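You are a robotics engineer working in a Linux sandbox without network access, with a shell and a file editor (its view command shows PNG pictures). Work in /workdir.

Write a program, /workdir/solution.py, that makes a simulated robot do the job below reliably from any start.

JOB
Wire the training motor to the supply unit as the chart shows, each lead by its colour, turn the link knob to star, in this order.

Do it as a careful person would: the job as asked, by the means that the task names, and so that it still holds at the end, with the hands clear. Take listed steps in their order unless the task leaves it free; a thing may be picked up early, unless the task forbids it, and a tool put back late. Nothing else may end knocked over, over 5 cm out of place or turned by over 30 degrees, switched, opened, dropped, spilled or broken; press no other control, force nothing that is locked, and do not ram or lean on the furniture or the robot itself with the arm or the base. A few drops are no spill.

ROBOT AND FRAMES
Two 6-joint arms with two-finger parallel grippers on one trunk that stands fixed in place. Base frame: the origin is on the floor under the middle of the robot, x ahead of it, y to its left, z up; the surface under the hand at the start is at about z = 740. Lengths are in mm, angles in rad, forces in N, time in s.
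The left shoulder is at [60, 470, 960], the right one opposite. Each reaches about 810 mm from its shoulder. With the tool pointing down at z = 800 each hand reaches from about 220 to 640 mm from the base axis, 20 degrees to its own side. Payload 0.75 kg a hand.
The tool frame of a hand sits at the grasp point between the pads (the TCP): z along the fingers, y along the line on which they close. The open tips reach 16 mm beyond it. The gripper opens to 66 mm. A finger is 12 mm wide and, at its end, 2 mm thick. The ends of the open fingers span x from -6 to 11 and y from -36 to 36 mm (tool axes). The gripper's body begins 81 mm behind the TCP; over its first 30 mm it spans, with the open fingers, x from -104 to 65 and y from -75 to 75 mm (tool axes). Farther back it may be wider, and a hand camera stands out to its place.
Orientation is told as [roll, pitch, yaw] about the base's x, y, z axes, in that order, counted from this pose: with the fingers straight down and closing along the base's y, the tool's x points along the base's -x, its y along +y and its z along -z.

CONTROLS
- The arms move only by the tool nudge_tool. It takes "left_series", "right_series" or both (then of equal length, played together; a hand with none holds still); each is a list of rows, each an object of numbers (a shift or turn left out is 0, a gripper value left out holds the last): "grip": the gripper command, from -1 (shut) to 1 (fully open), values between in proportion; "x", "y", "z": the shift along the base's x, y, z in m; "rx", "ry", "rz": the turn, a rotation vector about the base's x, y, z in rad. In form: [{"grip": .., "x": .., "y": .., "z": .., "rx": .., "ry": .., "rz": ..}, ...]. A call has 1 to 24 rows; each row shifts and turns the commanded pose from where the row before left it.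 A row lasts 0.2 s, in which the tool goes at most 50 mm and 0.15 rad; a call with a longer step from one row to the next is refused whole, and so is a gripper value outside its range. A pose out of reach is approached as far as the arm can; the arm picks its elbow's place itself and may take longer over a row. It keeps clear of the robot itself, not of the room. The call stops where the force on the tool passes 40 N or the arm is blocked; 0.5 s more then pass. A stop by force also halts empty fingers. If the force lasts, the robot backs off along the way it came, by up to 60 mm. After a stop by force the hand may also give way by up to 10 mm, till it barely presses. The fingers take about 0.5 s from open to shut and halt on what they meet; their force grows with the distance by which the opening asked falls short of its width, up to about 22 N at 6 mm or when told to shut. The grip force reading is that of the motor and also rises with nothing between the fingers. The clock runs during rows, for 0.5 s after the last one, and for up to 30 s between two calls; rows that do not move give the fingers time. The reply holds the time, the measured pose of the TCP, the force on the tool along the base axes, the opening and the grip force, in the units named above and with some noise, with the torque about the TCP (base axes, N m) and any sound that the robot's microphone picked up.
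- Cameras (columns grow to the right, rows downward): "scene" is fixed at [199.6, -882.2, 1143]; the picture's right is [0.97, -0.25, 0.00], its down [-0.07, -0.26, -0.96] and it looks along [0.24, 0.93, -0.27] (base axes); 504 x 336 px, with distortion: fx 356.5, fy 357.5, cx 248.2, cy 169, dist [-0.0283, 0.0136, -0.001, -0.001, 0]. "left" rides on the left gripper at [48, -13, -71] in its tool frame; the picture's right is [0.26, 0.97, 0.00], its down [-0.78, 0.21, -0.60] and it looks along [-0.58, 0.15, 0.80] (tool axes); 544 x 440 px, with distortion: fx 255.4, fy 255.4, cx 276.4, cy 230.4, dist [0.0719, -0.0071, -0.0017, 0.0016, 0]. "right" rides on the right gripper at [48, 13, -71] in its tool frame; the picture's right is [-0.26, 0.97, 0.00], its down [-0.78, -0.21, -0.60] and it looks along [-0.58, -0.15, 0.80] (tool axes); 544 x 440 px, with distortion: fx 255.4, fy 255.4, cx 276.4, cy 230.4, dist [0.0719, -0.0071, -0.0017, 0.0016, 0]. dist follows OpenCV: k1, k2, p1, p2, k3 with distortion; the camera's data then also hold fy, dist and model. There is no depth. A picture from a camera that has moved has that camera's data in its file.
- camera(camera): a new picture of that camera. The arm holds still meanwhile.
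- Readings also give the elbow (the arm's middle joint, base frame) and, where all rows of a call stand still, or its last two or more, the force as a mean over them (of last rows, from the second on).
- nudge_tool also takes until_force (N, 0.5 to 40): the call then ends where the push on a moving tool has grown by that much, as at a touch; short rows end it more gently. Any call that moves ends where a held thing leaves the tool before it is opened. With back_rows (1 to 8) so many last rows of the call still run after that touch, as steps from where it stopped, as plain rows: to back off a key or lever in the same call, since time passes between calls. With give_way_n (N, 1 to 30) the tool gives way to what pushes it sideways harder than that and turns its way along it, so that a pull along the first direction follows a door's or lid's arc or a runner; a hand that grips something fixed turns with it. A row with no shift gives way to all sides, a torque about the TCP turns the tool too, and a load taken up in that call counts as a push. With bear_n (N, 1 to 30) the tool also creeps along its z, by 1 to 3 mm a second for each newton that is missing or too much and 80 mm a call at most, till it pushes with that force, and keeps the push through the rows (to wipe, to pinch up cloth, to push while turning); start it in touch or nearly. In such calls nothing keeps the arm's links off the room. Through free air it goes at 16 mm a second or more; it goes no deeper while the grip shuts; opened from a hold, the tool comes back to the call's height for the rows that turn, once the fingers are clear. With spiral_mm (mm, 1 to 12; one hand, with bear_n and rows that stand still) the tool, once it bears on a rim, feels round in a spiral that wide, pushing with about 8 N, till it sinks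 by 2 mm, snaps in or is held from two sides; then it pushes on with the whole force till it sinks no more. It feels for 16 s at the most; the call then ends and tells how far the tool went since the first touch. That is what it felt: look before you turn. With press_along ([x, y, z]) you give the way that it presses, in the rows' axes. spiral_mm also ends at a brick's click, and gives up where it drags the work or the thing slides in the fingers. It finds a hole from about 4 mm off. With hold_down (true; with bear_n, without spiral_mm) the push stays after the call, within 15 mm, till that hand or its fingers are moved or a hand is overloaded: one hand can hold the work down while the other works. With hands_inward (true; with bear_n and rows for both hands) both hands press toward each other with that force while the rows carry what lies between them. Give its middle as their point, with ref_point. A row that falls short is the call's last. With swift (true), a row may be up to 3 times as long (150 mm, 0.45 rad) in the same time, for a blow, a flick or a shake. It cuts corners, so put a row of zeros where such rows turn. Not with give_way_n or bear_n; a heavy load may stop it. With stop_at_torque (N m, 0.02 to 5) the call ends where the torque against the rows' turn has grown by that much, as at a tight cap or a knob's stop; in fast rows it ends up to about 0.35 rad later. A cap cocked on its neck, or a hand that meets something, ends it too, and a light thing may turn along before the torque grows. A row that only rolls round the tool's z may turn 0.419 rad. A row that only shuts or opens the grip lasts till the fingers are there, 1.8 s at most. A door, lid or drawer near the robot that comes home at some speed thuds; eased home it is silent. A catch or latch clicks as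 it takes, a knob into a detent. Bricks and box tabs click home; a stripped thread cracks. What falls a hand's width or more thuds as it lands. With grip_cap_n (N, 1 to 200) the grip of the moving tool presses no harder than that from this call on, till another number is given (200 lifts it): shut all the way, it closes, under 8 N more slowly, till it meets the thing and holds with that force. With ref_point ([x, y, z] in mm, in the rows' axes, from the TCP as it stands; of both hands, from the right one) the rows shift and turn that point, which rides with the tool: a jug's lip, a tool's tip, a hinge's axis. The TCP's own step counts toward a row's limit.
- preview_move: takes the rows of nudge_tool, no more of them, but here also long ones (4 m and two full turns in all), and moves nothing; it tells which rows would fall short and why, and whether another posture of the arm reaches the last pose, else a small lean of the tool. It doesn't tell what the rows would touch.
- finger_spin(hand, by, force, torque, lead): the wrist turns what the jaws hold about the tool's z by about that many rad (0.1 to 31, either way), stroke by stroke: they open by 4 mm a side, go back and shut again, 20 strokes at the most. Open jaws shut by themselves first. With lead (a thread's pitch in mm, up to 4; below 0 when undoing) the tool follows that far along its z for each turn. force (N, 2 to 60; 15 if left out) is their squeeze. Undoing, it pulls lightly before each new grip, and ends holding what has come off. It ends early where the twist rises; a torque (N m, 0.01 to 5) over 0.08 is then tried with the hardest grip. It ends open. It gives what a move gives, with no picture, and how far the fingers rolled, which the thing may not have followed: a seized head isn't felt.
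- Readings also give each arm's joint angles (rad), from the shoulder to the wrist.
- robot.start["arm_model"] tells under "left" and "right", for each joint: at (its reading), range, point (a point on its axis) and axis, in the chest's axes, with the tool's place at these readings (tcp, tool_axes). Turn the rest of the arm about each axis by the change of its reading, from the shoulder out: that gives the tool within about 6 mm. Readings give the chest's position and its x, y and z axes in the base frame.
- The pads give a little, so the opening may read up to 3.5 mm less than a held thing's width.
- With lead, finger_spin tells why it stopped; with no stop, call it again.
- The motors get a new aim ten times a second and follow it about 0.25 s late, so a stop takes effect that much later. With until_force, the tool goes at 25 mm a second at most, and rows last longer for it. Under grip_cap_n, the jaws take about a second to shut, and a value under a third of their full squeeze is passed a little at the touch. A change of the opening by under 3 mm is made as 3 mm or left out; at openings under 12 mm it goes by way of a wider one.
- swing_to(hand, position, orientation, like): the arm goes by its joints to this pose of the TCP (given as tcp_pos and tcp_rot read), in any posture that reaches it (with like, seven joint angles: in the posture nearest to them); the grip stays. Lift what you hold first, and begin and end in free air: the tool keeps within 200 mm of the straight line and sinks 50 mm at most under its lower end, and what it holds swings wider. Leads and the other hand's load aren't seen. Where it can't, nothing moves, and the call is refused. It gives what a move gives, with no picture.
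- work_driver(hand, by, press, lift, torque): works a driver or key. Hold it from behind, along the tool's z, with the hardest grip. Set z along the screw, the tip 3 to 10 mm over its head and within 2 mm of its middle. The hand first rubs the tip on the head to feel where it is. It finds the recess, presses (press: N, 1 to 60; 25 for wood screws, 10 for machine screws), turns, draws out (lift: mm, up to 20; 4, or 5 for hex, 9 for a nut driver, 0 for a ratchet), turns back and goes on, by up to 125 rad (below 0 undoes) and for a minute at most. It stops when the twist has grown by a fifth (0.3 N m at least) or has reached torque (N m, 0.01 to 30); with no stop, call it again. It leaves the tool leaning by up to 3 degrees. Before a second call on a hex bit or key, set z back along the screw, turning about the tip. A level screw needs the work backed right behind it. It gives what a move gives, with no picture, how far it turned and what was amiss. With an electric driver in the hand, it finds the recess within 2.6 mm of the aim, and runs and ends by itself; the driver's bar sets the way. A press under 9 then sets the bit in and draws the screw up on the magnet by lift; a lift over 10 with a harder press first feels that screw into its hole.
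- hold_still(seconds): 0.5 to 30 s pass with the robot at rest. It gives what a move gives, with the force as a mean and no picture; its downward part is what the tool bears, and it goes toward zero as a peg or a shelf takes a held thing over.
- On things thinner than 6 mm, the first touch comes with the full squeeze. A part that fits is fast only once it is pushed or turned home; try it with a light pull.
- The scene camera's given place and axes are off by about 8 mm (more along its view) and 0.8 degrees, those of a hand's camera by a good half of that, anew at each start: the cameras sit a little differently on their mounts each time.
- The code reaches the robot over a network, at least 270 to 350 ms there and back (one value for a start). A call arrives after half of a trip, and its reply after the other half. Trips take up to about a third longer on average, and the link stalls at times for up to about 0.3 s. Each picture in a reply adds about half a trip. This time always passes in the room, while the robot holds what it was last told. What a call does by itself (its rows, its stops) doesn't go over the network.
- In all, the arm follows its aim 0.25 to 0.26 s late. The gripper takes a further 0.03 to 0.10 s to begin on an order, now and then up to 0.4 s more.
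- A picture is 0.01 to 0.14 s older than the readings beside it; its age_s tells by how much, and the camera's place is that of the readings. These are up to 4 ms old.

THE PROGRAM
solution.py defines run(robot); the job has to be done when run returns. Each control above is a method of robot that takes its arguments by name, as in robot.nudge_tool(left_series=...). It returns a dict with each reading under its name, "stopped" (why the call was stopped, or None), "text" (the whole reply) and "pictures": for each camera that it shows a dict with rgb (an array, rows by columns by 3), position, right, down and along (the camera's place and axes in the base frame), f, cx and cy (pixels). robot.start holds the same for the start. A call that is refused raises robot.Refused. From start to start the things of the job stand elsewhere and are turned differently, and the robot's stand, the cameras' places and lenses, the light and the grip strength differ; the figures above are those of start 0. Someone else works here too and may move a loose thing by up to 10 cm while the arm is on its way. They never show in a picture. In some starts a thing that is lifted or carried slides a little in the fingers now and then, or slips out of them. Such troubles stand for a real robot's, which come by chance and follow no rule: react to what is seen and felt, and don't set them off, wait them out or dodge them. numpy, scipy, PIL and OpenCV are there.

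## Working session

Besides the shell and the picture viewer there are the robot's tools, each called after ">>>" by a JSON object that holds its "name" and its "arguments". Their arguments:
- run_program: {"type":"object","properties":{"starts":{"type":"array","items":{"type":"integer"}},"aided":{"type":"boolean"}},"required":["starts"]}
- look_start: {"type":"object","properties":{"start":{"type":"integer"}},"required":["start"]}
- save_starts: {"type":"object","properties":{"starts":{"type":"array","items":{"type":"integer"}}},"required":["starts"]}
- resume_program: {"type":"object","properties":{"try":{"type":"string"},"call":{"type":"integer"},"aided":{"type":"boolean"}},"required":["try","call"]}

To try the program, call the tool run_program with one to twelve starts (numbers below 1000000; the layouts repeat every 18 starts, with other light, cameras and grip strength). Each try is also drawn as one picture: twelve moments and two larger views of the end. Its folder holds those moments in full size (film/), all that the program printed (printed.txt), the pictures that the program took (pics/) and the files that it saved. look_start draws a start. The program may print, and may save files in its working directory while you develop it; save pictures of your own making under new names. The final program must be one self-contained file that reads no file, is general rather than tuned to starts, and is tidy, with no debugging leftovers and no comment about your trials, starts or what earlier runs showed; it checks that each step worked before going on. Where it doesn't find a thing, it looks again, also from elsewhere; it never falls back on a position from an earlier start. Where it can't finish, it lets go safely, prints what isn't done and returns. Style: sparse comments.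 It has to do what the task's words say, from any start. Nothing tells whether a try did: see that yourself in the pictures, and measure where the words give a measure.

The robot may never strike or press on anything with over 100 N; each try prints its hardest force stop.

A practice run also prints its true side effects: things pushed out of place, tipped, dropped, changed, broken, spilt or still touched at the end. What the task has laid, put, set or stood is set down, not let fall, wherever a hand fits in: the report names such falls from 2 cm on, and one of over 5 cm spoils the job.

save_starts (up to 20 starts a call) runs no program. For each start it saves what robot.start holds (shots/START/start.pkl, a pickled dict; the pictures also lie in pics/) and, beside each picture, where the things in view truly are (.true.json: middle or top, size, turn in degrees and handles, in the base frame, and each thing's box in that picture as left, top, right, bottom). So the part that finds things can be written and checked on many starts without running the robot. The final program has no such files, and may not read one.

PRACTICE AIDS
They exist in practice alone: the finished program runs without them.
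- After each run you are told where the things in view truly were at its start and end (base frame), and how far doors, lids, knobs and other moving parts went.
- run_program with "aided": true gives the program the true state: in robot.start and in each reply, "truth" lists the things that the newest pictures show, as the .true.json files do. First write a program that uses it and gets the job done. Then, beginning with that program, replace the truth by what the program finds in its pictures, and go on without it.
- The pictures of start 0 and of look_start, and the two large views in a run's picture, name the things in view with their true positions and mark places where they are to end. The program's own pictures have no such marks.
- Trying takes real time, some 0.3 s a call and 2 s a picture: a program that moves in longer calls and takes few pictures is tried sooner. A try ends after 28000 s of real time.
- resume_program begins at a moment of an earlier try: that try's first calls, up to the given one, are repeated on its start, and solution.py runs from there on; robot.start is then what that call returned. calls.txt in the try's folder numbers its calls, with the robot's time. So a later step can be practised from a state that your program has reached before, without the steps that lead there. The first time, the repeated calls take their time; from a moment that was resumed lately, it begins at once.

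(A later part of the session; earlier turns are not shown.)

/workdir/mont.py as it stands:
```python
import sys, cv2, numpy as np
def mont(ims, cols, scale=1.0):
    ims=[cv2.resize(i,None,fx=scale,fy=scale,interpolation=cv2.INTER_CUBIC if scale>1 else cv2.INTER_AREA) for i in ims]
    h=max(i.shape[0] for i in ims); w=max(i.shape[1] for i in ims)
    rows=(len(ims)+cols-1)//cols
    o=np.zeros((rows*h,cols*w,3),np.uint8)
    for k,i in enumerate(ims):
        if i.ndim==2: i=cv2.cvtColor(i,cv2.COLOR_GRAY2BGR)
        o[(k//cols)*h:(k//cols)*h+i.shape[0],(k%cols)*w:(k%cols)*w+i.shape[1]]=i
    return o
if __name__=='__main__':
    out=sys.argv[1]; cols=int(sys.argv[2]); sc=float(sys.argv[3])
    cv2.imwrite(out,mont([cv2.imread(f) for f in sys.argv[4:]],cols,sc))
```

View /workdir/v/b.png

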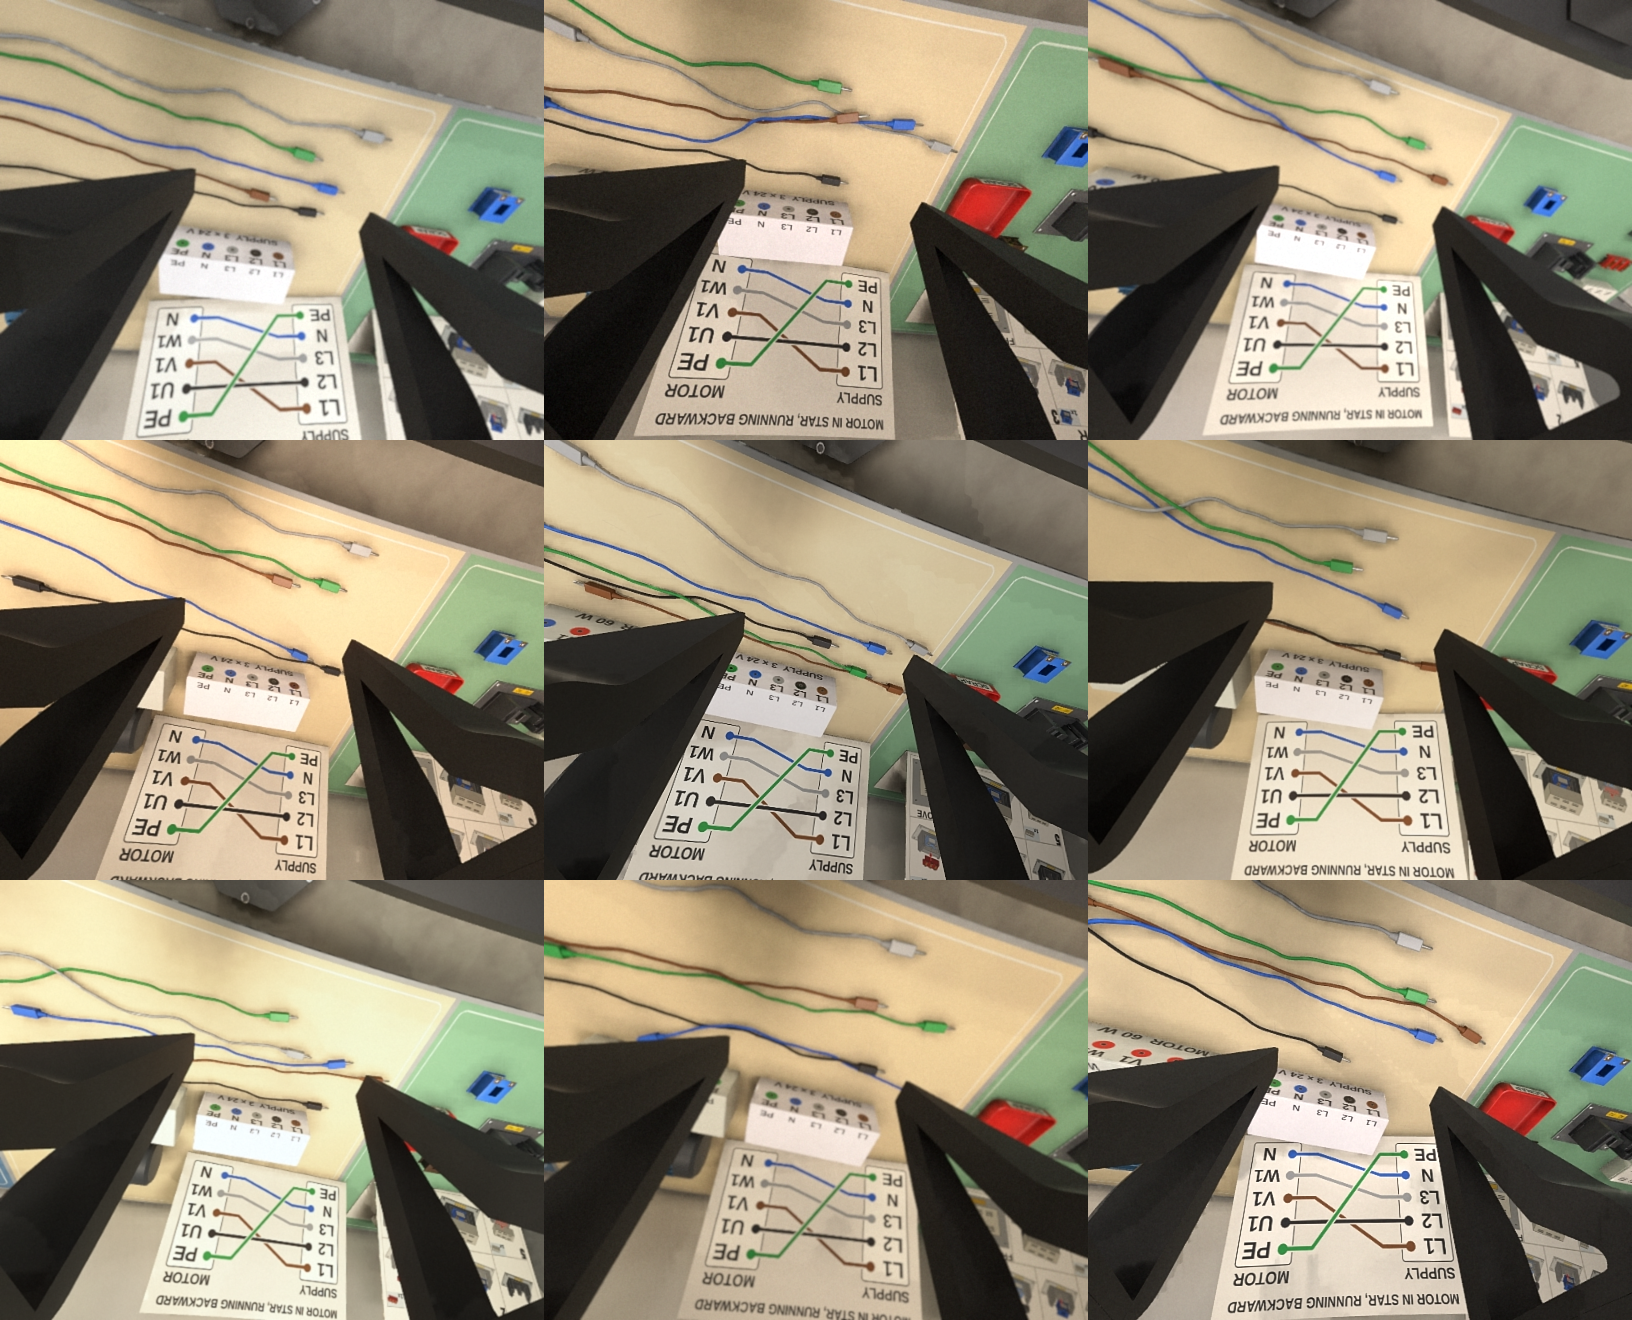

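View /workdir/v/c.png

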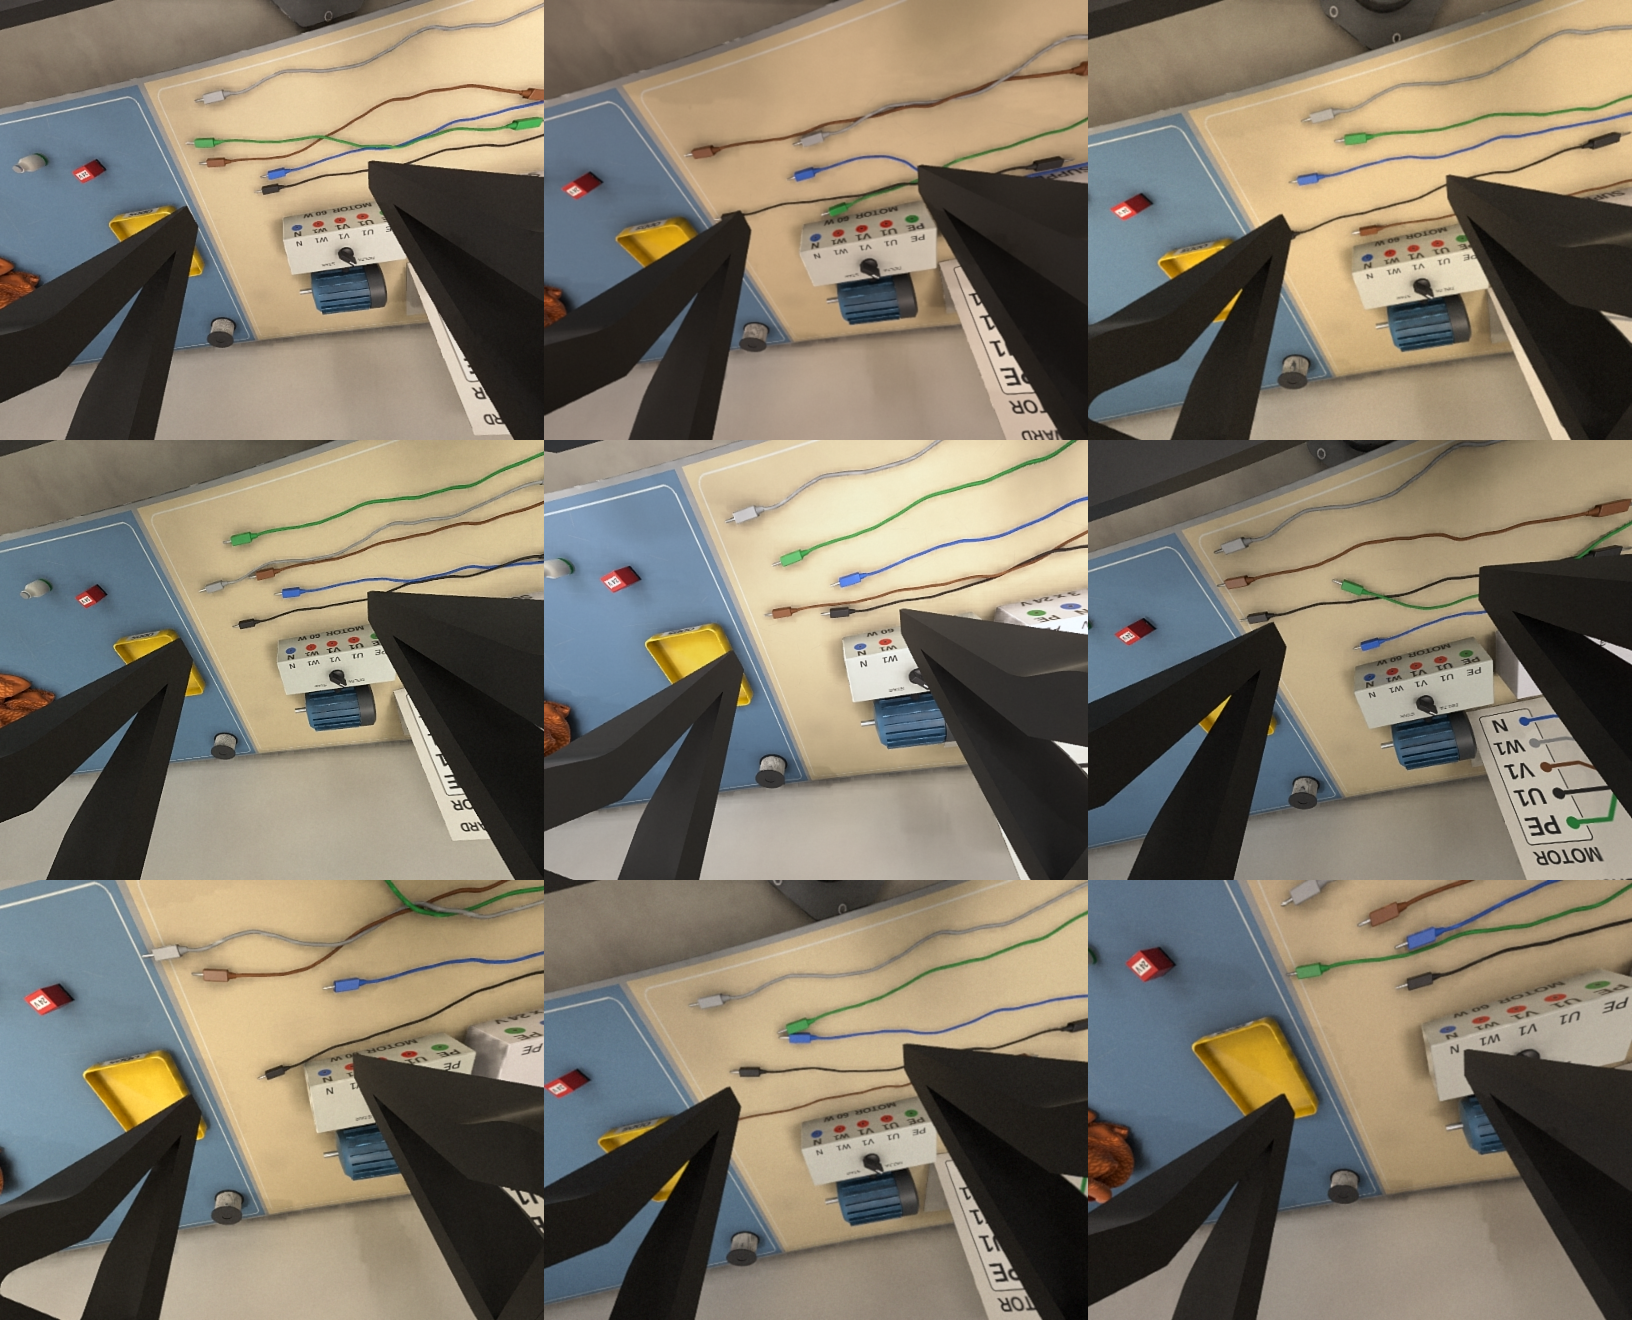

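```bash
cd /workdir; cat > t1.py <<'E'
import json,pickle,numpy as np,cv2
from scipy.spatial.transform import Rotation as Ro
np.set_printoptions(precision=1,suppress=True,linewidth=200)
for s in range(18):
    st=pickle.load(open(f'shots/{s}/start.pkl','rb'))
    th={}
    for c in ['scene','left','right']:
        for t in json.load(open(f'shots/{s}/pics/000_{c}.true.json'))['things']:
            th[(t['name'],tuple(t['centre']))]=t
    L=sorted([(t['centre'][0],t['centre'][1],t['centre'][2],t['name'][:3]) for t in th.values() if 'plug' in t['name'] and t['centre'][1]>0])
    R=sorted([(t['centre'][0],t['centre'][1],t['centre'][2],t['name'][:3]) for t in th.values() if 'plug' in t['name'] and t['centre'][1]<0])
    k=[t for t in th.values() if 'knob' in t['name']]
    f=lambda L:' '.join('%s(%d,%d,%d)'%(a[3],a[0],a[1],a[2]) for a in L)
    print(s,'knob',k[0]['pivot'] if k else None,k[0]['now'] if k else None, st['left_tcp_pos'],st['right_tcp_pos'],[round(st['pictures'][c]['f']) for c in ('left','right')]); print('   ',f(L)); print('   ',f(R))
E
python3 t1.py
```

```text
0 knob [582.0, -120.0, 820.0] -45.0 [278.8, 76.8, 1101.3] [304.0, -181.1, 1120.2] [255, 255]
    gre(294,230,746) bro(404,182,746) blu(414,296,746) gre(441,179,746) bla(465,279,746)
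    gre(294,-294,746) gre(354,-334,746) bro(390,-327,746) blu(433,-227,746) bla(461,-245,746)
1 knob [582.0, -170.0, 820.0] -45.0 [282.0, 64.5, 1056.4] [309.2, -172.3, 1058.1] [255, 255]
    gre(391,298,746) bro(394,135,746) gre(441,307,746) bla(511,116,746) blu(522,250,746)
    bro(358,-387,746) gre(381,-221,747) blu(431,-249,746) bla(478,-406,746) gre(511,-212,746)
2 knob [582.0, -120.0, 820.0] -45.0 [267.5, 111.4, 1087.4] [318.3, -154.0, 1057.6] [255, 255]
    gre(305,308,746) gre(412,340,746) blu(415,255,746) bla(439,178,746) bro(525,326,746)
    gre(303,-216,746) gre(342,-179,746) blu(384,-268,746) bla(478,-345,746) bro(501,-198,746)
3 knob [582.0, -170.0, 820.0] -45.0 [276.3, 87.7, 1056.8] [284.4, -211.4, 1136.6] [255, 255]
    gre(342,225,746) gre(360,152,746) bro(391,249,746) bla(467,187,747) blu(488,283,746)
    gre(328,-299,746) bro(389,-275,746) gre(392,-371,746) blu(430,-238,746) bla(476,-337,746)
4 knob [532.0, -220.0, 820.0] -45.0 [286.6, 41.9, 1056.2] [322.0, -322.1, 1085.0] [255, 255]
    gre(235,91,746) gre(275,134,746) blu(348,216,746) bro(366,86,746) bla(446,187,746)
    gre(271,-432,746) gre(335,-387,746) blu(384,-307,746) bro(411,-426,746) bla(431,-332,746)
5 knob [532.0, -70.0, 820.0] -45.0 [266.6, 113.1, 1091.5] [272.7, -95.3, 1079.4] [255, 255]
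    gre(233,241,746) bro(346,211,746) gre(382,354,746) bla(401,215,746) blu(429,379,746)
    gre(242,-283,746) bro(284,-307,746) gre(335,-143,747) bla(342,-306,746) blu(441,-145,746)
6 knob [582.0, -120.0, 820.0] -45.0 [282.0, 66.1, 1056.1] [394.1, -256.0, 1057.9] [255, 255]
    bro(365,189,746) gre(408,352,746) gre(409,136,746) bla(435,229,747) blu(480,360,746)
    gre(297,-138,747) gre(341,-378,746) bro(375,-328,746) blu(427,-161,746) bla(534,-284,746)
7 knob [582.0, -120.0, 820.0] -45.0 [278.4, 79.0, 1056.5] [314.7, -160.9, 1057.5] [255, 255]
    gre(296,227,746) gre(316,328,746) blu(452,321,746) bla(468,229,746) bro(501,148,746)
    gre(300,-298,746) gre(359,-194,746) blu(374,-195,746) bla(408,-287,746) bro(493,-376,746)
8 knob [582.0, -170.0, 820.0] -45.0 [285.9, 44.8, 1056.1] [430.1, -321.9, 1057.7] [255, 255]
    gre(313,138,746) bro(391,216,746) blu(437,253,746) gre(447,108,746) bla(498,244,746)
    gre(351,-384,746) bro(394,-308,746) gre(418,-413,746) blu(429,-271,746) bla(473,-280,746)
9 knob [582.0, -220.0, 820.0] -45.0 [287.4, 27.4, 1056.0] [372.1, -337.1, 1079.8] [255, 255]
    gre(315,209,746) gre(361,120,746) blu(408,175,746) bro(441,68,746) bla(456,156,746)
    gre(311,-401,746) gre(312,-314,746) blu(375,-348,746) bro(383,-453,746) bla(475,-368,746)
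10 knob [582.0, -20.0, 820.0] -45.0 [342.0, 241.8, 1079.0] [276.8, -81.3, 1056.5] [255, 255]
    gre(352,276,746) blu(382,394,747) bro(384,308,752) gre(408,465,746) bla(489,305,746)
    gre(305,-242,746) gre(351,-51,746) bro(432,-211,746) blu(434,-115,746) bla(465,-219,746)
11 knob [582.0, -20.0, 820.0] -45.0 [290.7, 203.5, 1119.5] [280.8, -66.9, 1083.6] [255, 255]
    gre(282,274,746) gre(344,363,746) bro(395,436,746) blu(415,336,746) bla(504,375,746)
    gre(282,-250,746) blu(293,-171,746) gre(367,-159,746) bro(372,-87,746) bla(474,-148,746)
12 knob [582.0, -20.0, 820.0] -45.0 [297.7, 192.0, 1082.7] [276.6, -82.0, 1056.7] [255, 255]
    gre(292,345,746) gre(351,323,746) bro(364,247,746) blu(488,318,746) bla(507,395,746)
    gre(291,-179,746) gre(324,-200,746) bro(334,-276,746) blu(381,-194,746) bla(471,-128,746)
13 knob [582.0, -220.0, 820.0] -45.0 [287.1, 37.1, 1056.4] [282.5, -213.6, 1133.2] [255, 255]
    gre(419,256,746) blu(440,188,746) bla(458,93,746) gre(500,178,746) bro(517,264,746)
    gre(317,-257,746) blu(408,-335,746) gre(442,-340,746) bla(464,-428,746) bro(479,-258,746)
14 knob [582.0, -220.0, 820.0] -45.0 [283.1, 59.2, 1056.3] [362.9, -369.8, 1127.3] [255, 255]
    gre(306,74,746) gre(355,37,746) blu(407,127,746) bla(490,152,746) bro(499,227,746)
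    blu(272,-376,747) gre(281,-477,746) gre(352,-445,746) bla(489,-369,746) bro(513,-291,746)
15 knob [582.0, -120.0, 820.0] -45.0 [273.6, 94.3, 1108.3] [324.7, -139.4, 1057.0] [255, 255]
    gre(348,135,746) blu(404,261,746) gre(406,181,746) bro(420,345,746) bla(507,255,746)
    gre(388,-337,746) gre(431,-378,746) blu(449,-258,746) bro(490,-174,746) bla(523,-269,746)
16 knob [532.0, -120.0, 820.0] -45.0 [276.4, 88.3, 1057.0] [359.7, -211.6, 1057.2] [255, 255]
    gre(243,175,746) bro(313,158,746) gre(316,266,746) bla(409,201,747) blu(442,351,746)
    gre(283,-348,746) bro(375,-362,746) gre(376,-255,746) bla(414,-323,746) blu(466,-155,746)
17 knob [532.0, -220.0, 820.0] -45.0 [288.2, 23.1, 1055.9] [386.1, -416.7, 1110.7] [255, 255]
    gre(255,95,746) gre(309,129,746) bro(340,236,746) blu(359,168,746) bla(430,36,746)
    gre(270,-429,746) gre(312,-395,746) bla(315,-471,746) bro(330,-285,746) blu(388,-345,747)
```

```bash
cd /workdir; cat > lib0.py <<'E'
import numpy as np, cv2, pickle
from scipy.spatial.transform import Rotation as Ro
np.set_printoptions(precision=2,suppress=True,linewidth=200)
R0=np.diag([-1.,1,-1])
def rot(rpy): return Ro.from_euler('xyz',rpy).as_matrix()@R0
def rpy(R): return Ro.from_matrix(R@R0).as_euler('xyz')
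class Bot:
    def __init__(s,robot):
        s.r=robot; s.last=robot.start; s.log=[]
    def pose(s,h): return np.array(s.last[h+'_tcp_pos']),rot(s.last[h+'_tcp_rot'])
    def call(s,name,**k):
        o=getattr(s.r,name)(**k); s.last={**s.last,**o}; return o
    def rows(s,dp,rv,step=40,astep=0.13):
        n=max(1,int(np.ceil(np.linalg.norm(dp)/step)),int(np.ceil(np.linalg.norm(rv)/astep)))
        return [dict(x=dp[0]/n/1e3,y=dp[1]/n/1e3,z=dp[2]/n/1e3,rx=rv[0]/n,ry=rv[1]/n,rz=rv[2]/n) for _ in range(n)]
    def rel(s,h,dp,rv=(0,0,0),step=40,**k):
        return s.call('nudge_tool',**{h+'_series':s.rows(np.array(dp,float),np.array(rv,float),step)},**k)
    def go(s,h,p,e,n=1,**k):
        for i in range(n):
            p0,Ra=s.pose(h)
            o=s.rel(h,np.array(p)-p0,Ro.from_matrix(rot(e)@Ra.T).as_rotvec(),**k)
            print(h,'go',p,np.array(e),'->',o[h+'_tcp_pos'],o[h+'_tcp_rot'],o[h+'_contact_force'],o['stopped'],o['time_s'],list(o['pictures']))
        return o
    def snap(s,h,name):
        o=s.call('camera',camera=h); s.log.append((name,h,o)); return o
    def save(s): pickle.dump(s.log,open('log.pkl','wb'))
E
cat lib0.py > solution.py; cat >> solution.py <<'E'
def run(robot):
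    b=Bot(robot)
    o=b.go('right',[330,-330,1050],[0,0,0]); print(o['text'])
    b.go('left',[400,120,950],[0,0,0],n=3); o=b.snap('left','a'); print(o['text'], o.keys())
    b.go('left',[470,120,840],[0,0,0],n=3); b.snap('left','b')
    b.go('left',[480,120,800],[0,0,0],n=3); b.snap('left','c')
    for i in range(4): print(b.rel('left',[0,0,0])['left_tcp_pos'])
    for i in range(6): print(b.rel('left',[0,1,0])['left_tcp_pos'])
    for i in range(6): print(b.rel('left',[0,-1,0])['left_tcp_pos'])
    for i in range(8): print(b.rel('left',[0,0,1])['left_tcp_pos'])
    for i in range(8): print(b.rel('left',[0,0,-1])['left_tcp_pos'])
    b.go('left',[400,230,900],[0,0,1.57],n=2); b.snap('left','d')
    b.go('left',[404,182,800],[0,0,1.3],n=2); b.snap('left','e')
    b.go('left',[350,330,1000],[0,0,0],n=1)
    b.go('right',[400,-120,950],[0,0,0],n=2); b.snap('right','f')
    b.go('right',[480,-120,800],[0,0,0],n=2); b.snap('right','g')
    b.go('right',[480,-120,900],[0,0,0],n=1)
    b.go('right',[560,-120,880],[0,0,0],n=2); b.snap('right','h')
    b.save()
E
```

```text
(no output)
```

>>> {"name": "run_program", "arguments": {"starts": [0], "aided": true}}

```text
start 0: the program ran to its end; ended at 73 s after 62 calls; force stops 0; side effects: none; picture: runs/003_start0/film.png
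truly, at the start (base frame, mm): brown lead middle [382.0, -70.0, 743.0]; brown plug middle [404.0, 182.0, 746.0], turned -11.0 degrees; brown plug middle [390.0, -327.0, 746.0], turned 40.0 degrees; black lead middle [463.0, 18.0, 743.0]; black plug middle [465.0, 279.0, 746.0], turned 46.0 degrees; black plug middle [461.0, -245.0, 746.0], turned 55.0 degrees; grey lead middle [294.0, -33.0, 743.0]; grey plug middle [294.0, 230.0, 746.0], turned 50.0 degrees; grey plug middle [294.0, -294.0, 746.0], turned 46.0 degrees; blue lead middle [422.0, 34.0, 743.0]; blue plug middle [414.0, 296.0, 746.0], turned 80.0 degrees; blue plug middle [433.0, -227.0, 746.0], turned 91.0 degrees; green lead middle [404.0, -78.0, 744.0]; green plug middle [441.0, 179.0, 746.0], turned 155.0 degrees; green plug middle [354.0, -334.0, 746.0], turned -29.0 degrees; link knob middle [582.0, -120.0, 830.0], turned to -45.0 degrees (shut -45.0, open 45.0)
truly, at the end (base frame, mm): brown lead middle [382.0, -70.0, 743.0]; brown plug middle [404.0, 182.0, 746.0], turned -11.0 degrees; brown plug middle [390.0, -327.0, 746.0], turned 40.0 degrees; black lead middle [463.0, 18.0, 743.0]; black plug middle [465.0, 279.0, 746.0], turned 46.0 degrees; black plug middle [461.0, -245.0, 746.0], turned 55.0 degrees; grey lead middle [294.0, -33.0, 743.0]; grey plug middle [294.0, 230.0, 746.0], turned 50.0 degrees; grey plug middle [294.0, -294.0, 746.0], turned 46.0 degrees; blue lead middle [422.0, 34.0, 743.0]; blue plug middle [414.0, 296.0, 746.0], turned 80.0 degrees; blue plug middle [433.0, -227.0, 746.0], turned 91.0 degrees; green lead middle [404.0, -78.0, 744.0]; green plug middle [441.0, 179.0, 746.0], turned 155.0 degrees; green plug middle [354.0, -334.0, 746.0], turned -29.0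 degrees; link knob middle [582.0, -120.0, 830.0], turned to -45.0 degrees (shut -45.0, open 45.0)
truly, parts that move: link knob turns from -45 (shut) to 45 (open) degrees: -45 at the start, -45 to -45 on the way, -45 at the end
 go [470, 120, 840] [0 0 0] -> [471.1, 119.4, 839.6] [-0.002, -0.002, 0.0] [-7.6, 4.9, 1.1] None 10.0 []
left go [480, 120, 800] [0 0 0] -> [478.8, 121.5, 801.4] [0.003, 0.005, 0.0] [-7.9, 6.7, 1.7] None 11.8 []
left go [480, 120, 800] [0 0 0] -> [481.3, 120.2, 799.2] [0.003, 0.002, 0.0] [-8.8, 6.3, 2.2] None 12.9 []
left go [480, 120, 800] [0 0 0] -> [481.7, 120.2, 799.1] [0.002, 0.0, -0.002] [-3.9, 3.2, 0.9] None 13.9 []
[482.0, 119.5, 798.6]
[481.6, 119.2, 797.2]
[481.6, 119.3, 797.1]
[481.6, 119.4, 797.0]
[480.8, 119.9, 796.0]
[481.0, 120.5, 795.4]
[480.7, 121.2, 794.4]
[480.2, 122.0, 793.6]
[479.2, 123.4, 791.4]
[479.0, 125.1, 789.5]
[479.0, 125.2, 789.7]
[478.6, 125.6, 789.8]
[479.0, 125.5, 791.1]
[480.0, 124.8, 792.7]
[480.5, 124.5, 793.5]
[481.7, 123.0, 795.7]
[481.6, 123.0, 795.8]
[481.4, 123.1, 795.9]
[481.2, 123.2, 796.1]
[481.2, 123.3, 796.7]
[481.2, 123.2, 796.9]
[480.8, 123.4, 797.1]
[480.7, 123.5, 797.3]
[480.5, 123.7, 798.3]
[480.6, 123.6, 798.5]
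[481.5, 122.8, 798.8]
[481.9, 122.1, 798.8]
[482.0, 121.9, 798.8]
[482.2, 121.7, 798.9]
[482.5, 121.4, 799.1]
[482.7, 121.2, 799.0]
[482.8, 121.0, 799.0]
left go [400, 230, 900] [0.   0.   1.57] -> [400.0, 225.0, 898.5] [0.009, -0.039, 1.559] [6.5, -4.7, -2.2] None 53.0 []
left go [400, 230, 900] [0.   0.   1.57] -> [400.3, 230.9, 901.0] [0.0, 0.0, 1.581] [6.6, -5.8, -0.6] None 54.1 []
left go [404, 182, 800] [0.  0.  1.3] -> [401.3, 187.5, 805.8] [0.0, 0.007, 1.311] [-4.9, 5.0, 1.3] None 56.0 []
left go [404, 182, 800] [0.  0.  1.3] -> [404.7, 182.9, 799.5] [-0.005, 0.007, 1.302] [-5.0, 4.6, 1.8] None 57.0 []
left go [350, 330, 1000] [0 0 0] -> [351.8, 323.9, 994.0] [-0.005, 0.033, -0.009] [1.1, -1.1, -2.8] None 60.6 []
right go [400, -120, 950] [0 0 0] -> [397.5, -125.6, 946.8] [-0.002, 0.003, 0.0] [-6.4, -8.6, -1.6] None 62.9 []
right go [400, -120, 950] [0 0 0] -> [401.6, -119.5, 949.4] [0.0, 0.002, -0.004] [-7.4, -7.1, -2.3] None 64.0 []
right go [480, -120, 800] [0 0 0] -> [473.1, -119.0, 800.3] [-0.003, 0.005, 0.0] [-9.3, -8.0, 1.4] None 66.4 []
right go [480, -120, 800] [0 0 0] -> [481.0, -118.9, 798.7] [0.002, 0.0, 0.0] [-10.9, -8.2, 1.4] None 67.4 []
right go [480, -120, 900] [0 0 0] -> [481.0, -119.4, 883.5] [-0.018, 0.021, 0.002] [-0.5, 0.3, -3.2] None 69.7 []
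right go [560, -120, 880] [0 0 0] -> [539.6, -120.0, 894.2] [0.011, -0.014, -0.001] [-6.9, -4.2, 0.4] None 71.5 []
right go [560, -120, 880] [0 0 0] -> [541.6, -118.7, 896.3] [0.018, -0.022, -0.001] [-0.9, -1.9, 2.0] None 72.6 []
```

```bash
cd /workdir; ls runs/003_start0 runs/003_start0/pics; head -c 3500 runs/003_start0/printed.txt; cat runs/003_start0/calls.txt | head -8; python3 -c "
import pickle,cv2
from mont import mont
L=pickle.load(open('runs/003_start0/log.pkl','rb'))
ims=[cv2.cvtColor(o['pictures'][h]['rgb'],cv2.COLOR_RGB2BGR) for n,h,o in L]
cv2.imwrite('v/a.png',mont(ims,3))
"
```

```text
runs/003_start0:
calls.txt
film
film.png
log.pkl
pics
printed.txt
solution.py

runs/003_start0/pics:
000_left.json
000_left.png
000_right.json
000_right.png
000_scene.json
000_scene.png
006_left.json
006_left.png
010_left.json
010_left.png
015_left.json
015_left.png
057_left.json
057_left.png
060_left.json
060_left.png
065_right.json
065_right.png
069_right.json
069_right.png
074_right.json
074_right.png
right go [330, -330, 1050] [0 0 0] -> [330.8, -329.9, 1051.6] [-0.002, 0.005, 0.0] [6.0, 2.3, 3.0] None 1.7 []
time_s: 1.7
left_tcp_pos: [278.9, 76.6, 1101.0]
left_tcp_rot: [0.019, 0.01, -0.003]
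left_contact_force: [0.0, 0.6, -0.1]
left_moment: [-0.06, -0.03, -0.01]
left_gripper_width: 66.1
left_finger_force: 0.1
left_joint angles: [1.063, 0.379, 0.0, 0.908, 0.002, 1.878, 1.058]
left_elbow: [141.1, 324.9, 1216.9]
right_tcp_pos: [330.8, -329.9, 1051.6]
right_tcp_rot: [-0.002, 0.005, 0.0]
right_contact_force: [6.0, 2.3, 3.0]
right_moment: [-0.04, 0.01, -0.06]
right_gripper_width: 66.1
right_finger_force: 0.2
right_joint angles: [0.476, -0.175, 0.0, 1.794, 0.002, 1.529, 0.475]
right_elbow: [66.1, -467.0, 1265.8]
right joints allow a turn about the tool's z of: [2.443, -3.491]
chest position: [0.1, 0.0, 959.9]
chest axes: [[1.0, 0.0, 0.0], [0.0, 1.0, 0.0], [0.0, 0.0, 1.0]]
left go [400, 120, 950] [0 0 0] -> [397.5, 123.2, 955.6] [-0.009, -0.004, 0.003] [0.4, -1.5, 1.8] None 3.6 []
left go [400, 120, 950] [0 0 0] -> [398.7, 122.0, 944.9] [0.007, 0.014, -0.002] [-6.4, 6.7, -1.2] None 4.6 []
left go [400, 120, 950] [0 0 0] -> [400.0, 120.9, 946.1] [0.004, 0.009, -0.002] [-4.6, 4.5, -1.5] None 5.7 []
taken dict_keys(['stopped', 'text', 'taken', 'truth', 'pictures'])
left go [470, 120, 840] [0 0 0] -> [466.7, 119.3, 843.6] [-0.005, -0.005, 0.003] [-8.1, 6.7, 0.2] None 7.8 []
left go [470, 120, 840] [0 0 0] -> [468.9, 118.3, 839.4] [-0.004, -0.005, 0.0] [-7.3, 6.4, -0.8] None 8.9 []
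left go [470, 120, 840] [0 0 0] -> [471.1, 119.4, 839.6] [-0.002, -0.002, 0.0] [-7.6, 4.9, 1.1] None 10.0 []
left go [480, 120, 800] [0 0 0] -> [478.8, 121.5, 801.4] [0.003, 0.005, 0.0] [-7.9, 6.7, 1.7] None 11.8 []
left go [480, 120, 800] [0 0 0] -> [481.3, 120.2, 799.2] [0.003, 0.002, 0.0] [-8.8, 6.3, 2.2] None 12.9 []
left go [480, 120, 800] [0 0 0] -> [481.7, 120.2, 799.1] [0.002, 0.0, -0.002] [-3.9, 3.2, 0.9] None 13.9 []
[482.0, 119.5, 798.6]
[481.6, 119.2, 797.2]
[481.6, 119.3, 797.1]
[481.6, 119.4, 797.0]
[480.8, 119.9, 796.0]
[481.0, 120.5, 795.4]
[480.7, 121.2, 794.4]
[480.2, 122.0, 793.6]
[479.2, 123.4, 791.4]
[479.0, 125.1, 789.5]
[479.0, 125.2, 789.7]
[478.6, 125.6, 789.8]
[479.0, 125.5, 791.1]
[480.0, 124.8, 792.7]
[480.5, 124.5, 793.5]
[481.7, 123.0, 795.7]
[481.6, 123.0, 795.8]
[481.4, 123.1, 795.9]
[481.2, 123.2, 796.1]
[481.2, 123.3, 796.7]
[481.2, 123.2, 796.9]
[480.8, 123.4, 797.1]
[480.7, 123.5, 797.3]
[480.5, 123.7, 798.3]
[480.6, 123.6, 798.5]
[481.5, 122.8, 798.8]
[481.9, 122.1, 798.8]
[482.0, 121.9, 798.8]
[482.2, 121.7, 798.9]
[482.5, 121.4, 799.1]
[482.7, 121.2, 799.0]
[482.8, 121.0, 799.0]
left go [400, 230, 900] [0.   0.   1.57] -> [400.0, 225.0, 898.5] [0.009, -0.039, 1.559] [6.5, -4.7, -2.2] None 53.0 []
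left go [400, 230, 900] [0.   0.   1.57] -> [400.3, 230.9, 901.0] [0.0, 0.0, 1.581] [6.6, -5.8, -0.6] None 54.1 []
left go [404, 182, 800] [0.  0.  1.3] -> [401.3, 187.5, 805.8] [0.0, 0.007, 1.311] [-4.9, 5.0, 1.3] None 56.0 []
left go [404, 182, 800] [0.  0.  1.3] -> [404.7, 182.9, 799.5] [-0.005, 0.007, 1.302] [-5.0, 4.6, 1.8] None 57.0 []
left go [350, 330, 1000] [0 0 0] -> [351.8, 323.9, 994.0] [-0.005, 0.033, -0.009] [1.1, -1.1, -2.8] None 60.6 []
right go [400, -120, 950] [0 0 0] -> [397.5, -125.6, 946.8] [-0.002, 0.003, 0.0] [-6.4, -8.6, -1.6] None 62.9 []
right go [400, -120, 950] [0 0 0] -> [401.6, -119.5, 949.4] [0.0, 0.002, -0.004] [-7.4, -7.1, -2.3] None 64.0 []
right go [480, -120, 800] [0 0 0] -> [473.1, -119.0, 800.3] [-0.1 1.7 s nudge_tool
2 3.6 s nudge_tool
3 4.6 s nudge_tool
4 5.7 s nudge_tool
5 6.0 s camera
6 7.8 s nudge_tool
7 8.9 s nudge_tool
8 10.0 s nudge_tool
```

View /workdir/v/a.png

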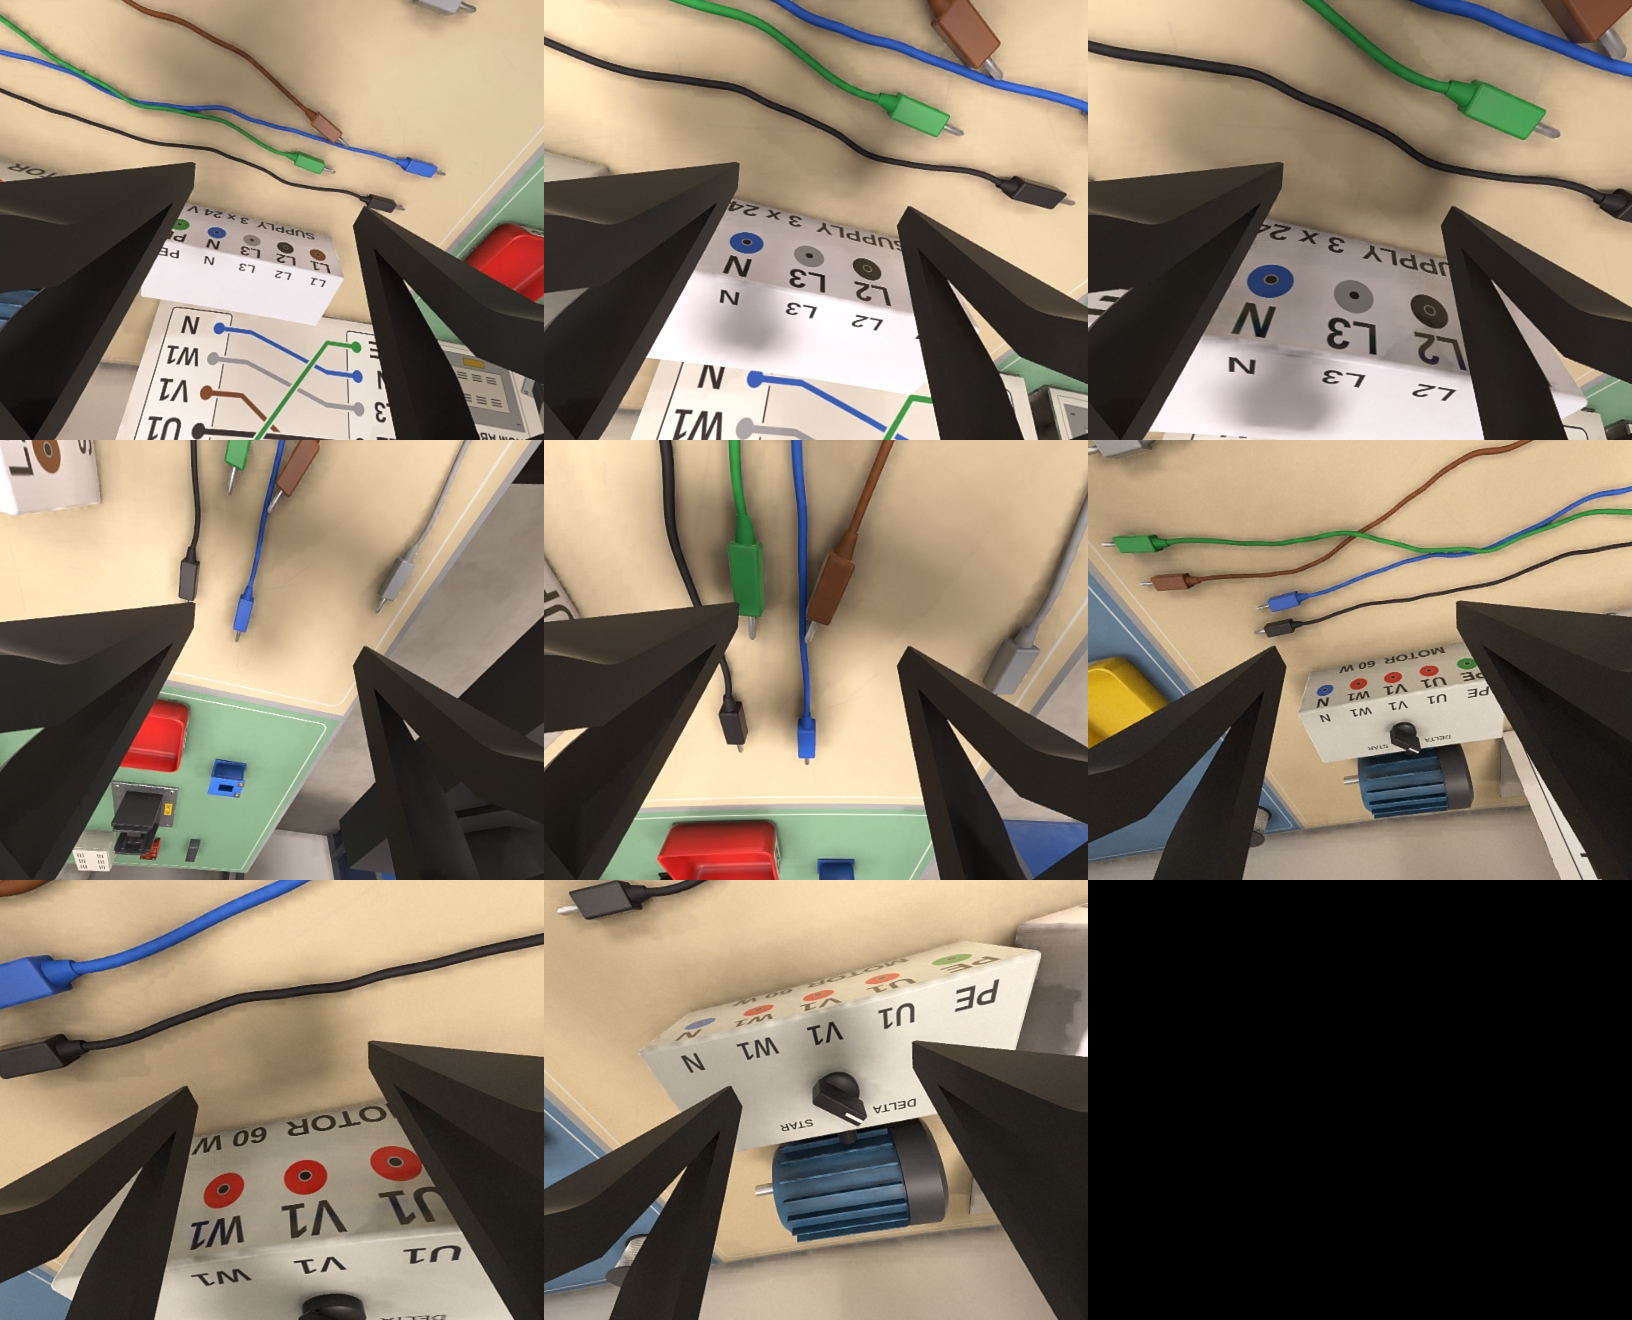

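```bash
cd /workdir; python3 -c "
import pickle
L=pickle.load(open('runs/003_start0/log.pkl','rb'))
o=L[4][2]
print(o['taken']); print(type(o['truth'])); print(str(o['truth'])[:1500])
print(o['pictures']['left'].keys())
"; ls runs/003_start0/film; grep -c . runs/003_start0/printed.txt; cat runs/003_start0/pics/060_left.json
```

```text
<class 'list'>
[{'name': 'brown lead', 'centre': [382.0, -70.0, 743.0], 'corners': [[393.0, 152.0, 746.0], [394.0, -296.0, 746.0], [394.0, -296.0, 746.0], [393.0, 152.0, 746.0]], 'top_z': 746.0}, {'name': 'brown plug', 'centre': [404.0, 182.0, 746.0], 'size': [13.0, 13.0, 48.0], 'yaw': -11.0, 'tilt': 90, 'foot_top_z': [740.0, 753.0]}, {'name': 'brown plug', 'centre': [390.0, -327.0, 746.0], 'size': [13.0, 13.0, 48.0], 'yaw': 40.0, 'tilt': 90, 'foot_top_z': [740.0, 753.0]}, {'name': 'black lead', 'centre': [463.0, 18.0, 743.0], 'corners': [[465.0, 247.0, 746.0], [461.0, -213.0, 746.0], [461.0, -213.0, 746.0], [465.0, 247.0, 746.0]], 'top_z': 746.0}, {'name': 'black plug', 'centre': [465.0, 279.0, 746.0], 'size': [13.0, 13.0, 48.0], 'yaw': 46.0, 'tilt': 90, 'foot_top_z': [740.0, 753.0]}, {'name': 'black plug', 'centre': [461.0, -245.0, 746.0], 'size': [13.0, 13.0, 48.0], 'yaw': 55.0, 'tilt': 90, 'foot_top_z': [740.0, 753.0]}, {'name': 'grey lead', 'centre': [294.0, -33.0, 743.0], 'corners': [[294.0, 198.0, 746.0], [294.0, -262.0, 746.0], [294.0, -262.0, 746.0], [294.0, 198.0, 746.0]], 'top_z': 746.0}, {'name': 'grey plug', 'centre': [294.0, 230.0, 746.0], 'size': [13.0, 13.0, 48.0], 'yaw': 50.0, 'tilt': 90, 'foot_top_z': [740.0, 753.0]}, {'name': 'grey plug', 'centre': [294.0, -294.0, 746.0], 'size': [13.0, 13.0, 48.0], 'yaw': 46.0, 'tilt': 90, 'foot_top_z': [740.0, 753.0]}, {'name': 'blue lead', 'centre': [422.0, 34.0, 743.0], 'corners': [[414.0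, 264.0, 746.0], [432.0, -195.0, 746.0], [432.0
dict_keys(['position', 'right', 'down', 'along', 'f', 'cx', 'cy', 'fy', 'dist', 'model', 'age_s', 'rgb'])
00_0s.png
01_6s.png
02_12s.png
03_23s.png
04_29s.png
05_34s.png
06_40s.png
07_45s.png
08_53s.png
09_66s.png
10_71s.png
11_73s.png
75
{"position": [404.7, 132.5, 869.7], "right": [-0.9999, 0.0096, -0.0016], "down": [0.0067, 0.8062, 0.5916], "along": [0.0071, 0.5916, -0.8062], "f": 255.4, "cx": 276.4, "cy": 230.4, "fy": 255.4, "dist": [0.0719, -0.0071, -0.0017, 0.0016, 0], "model": "radial", "age_s": 0.099}
```

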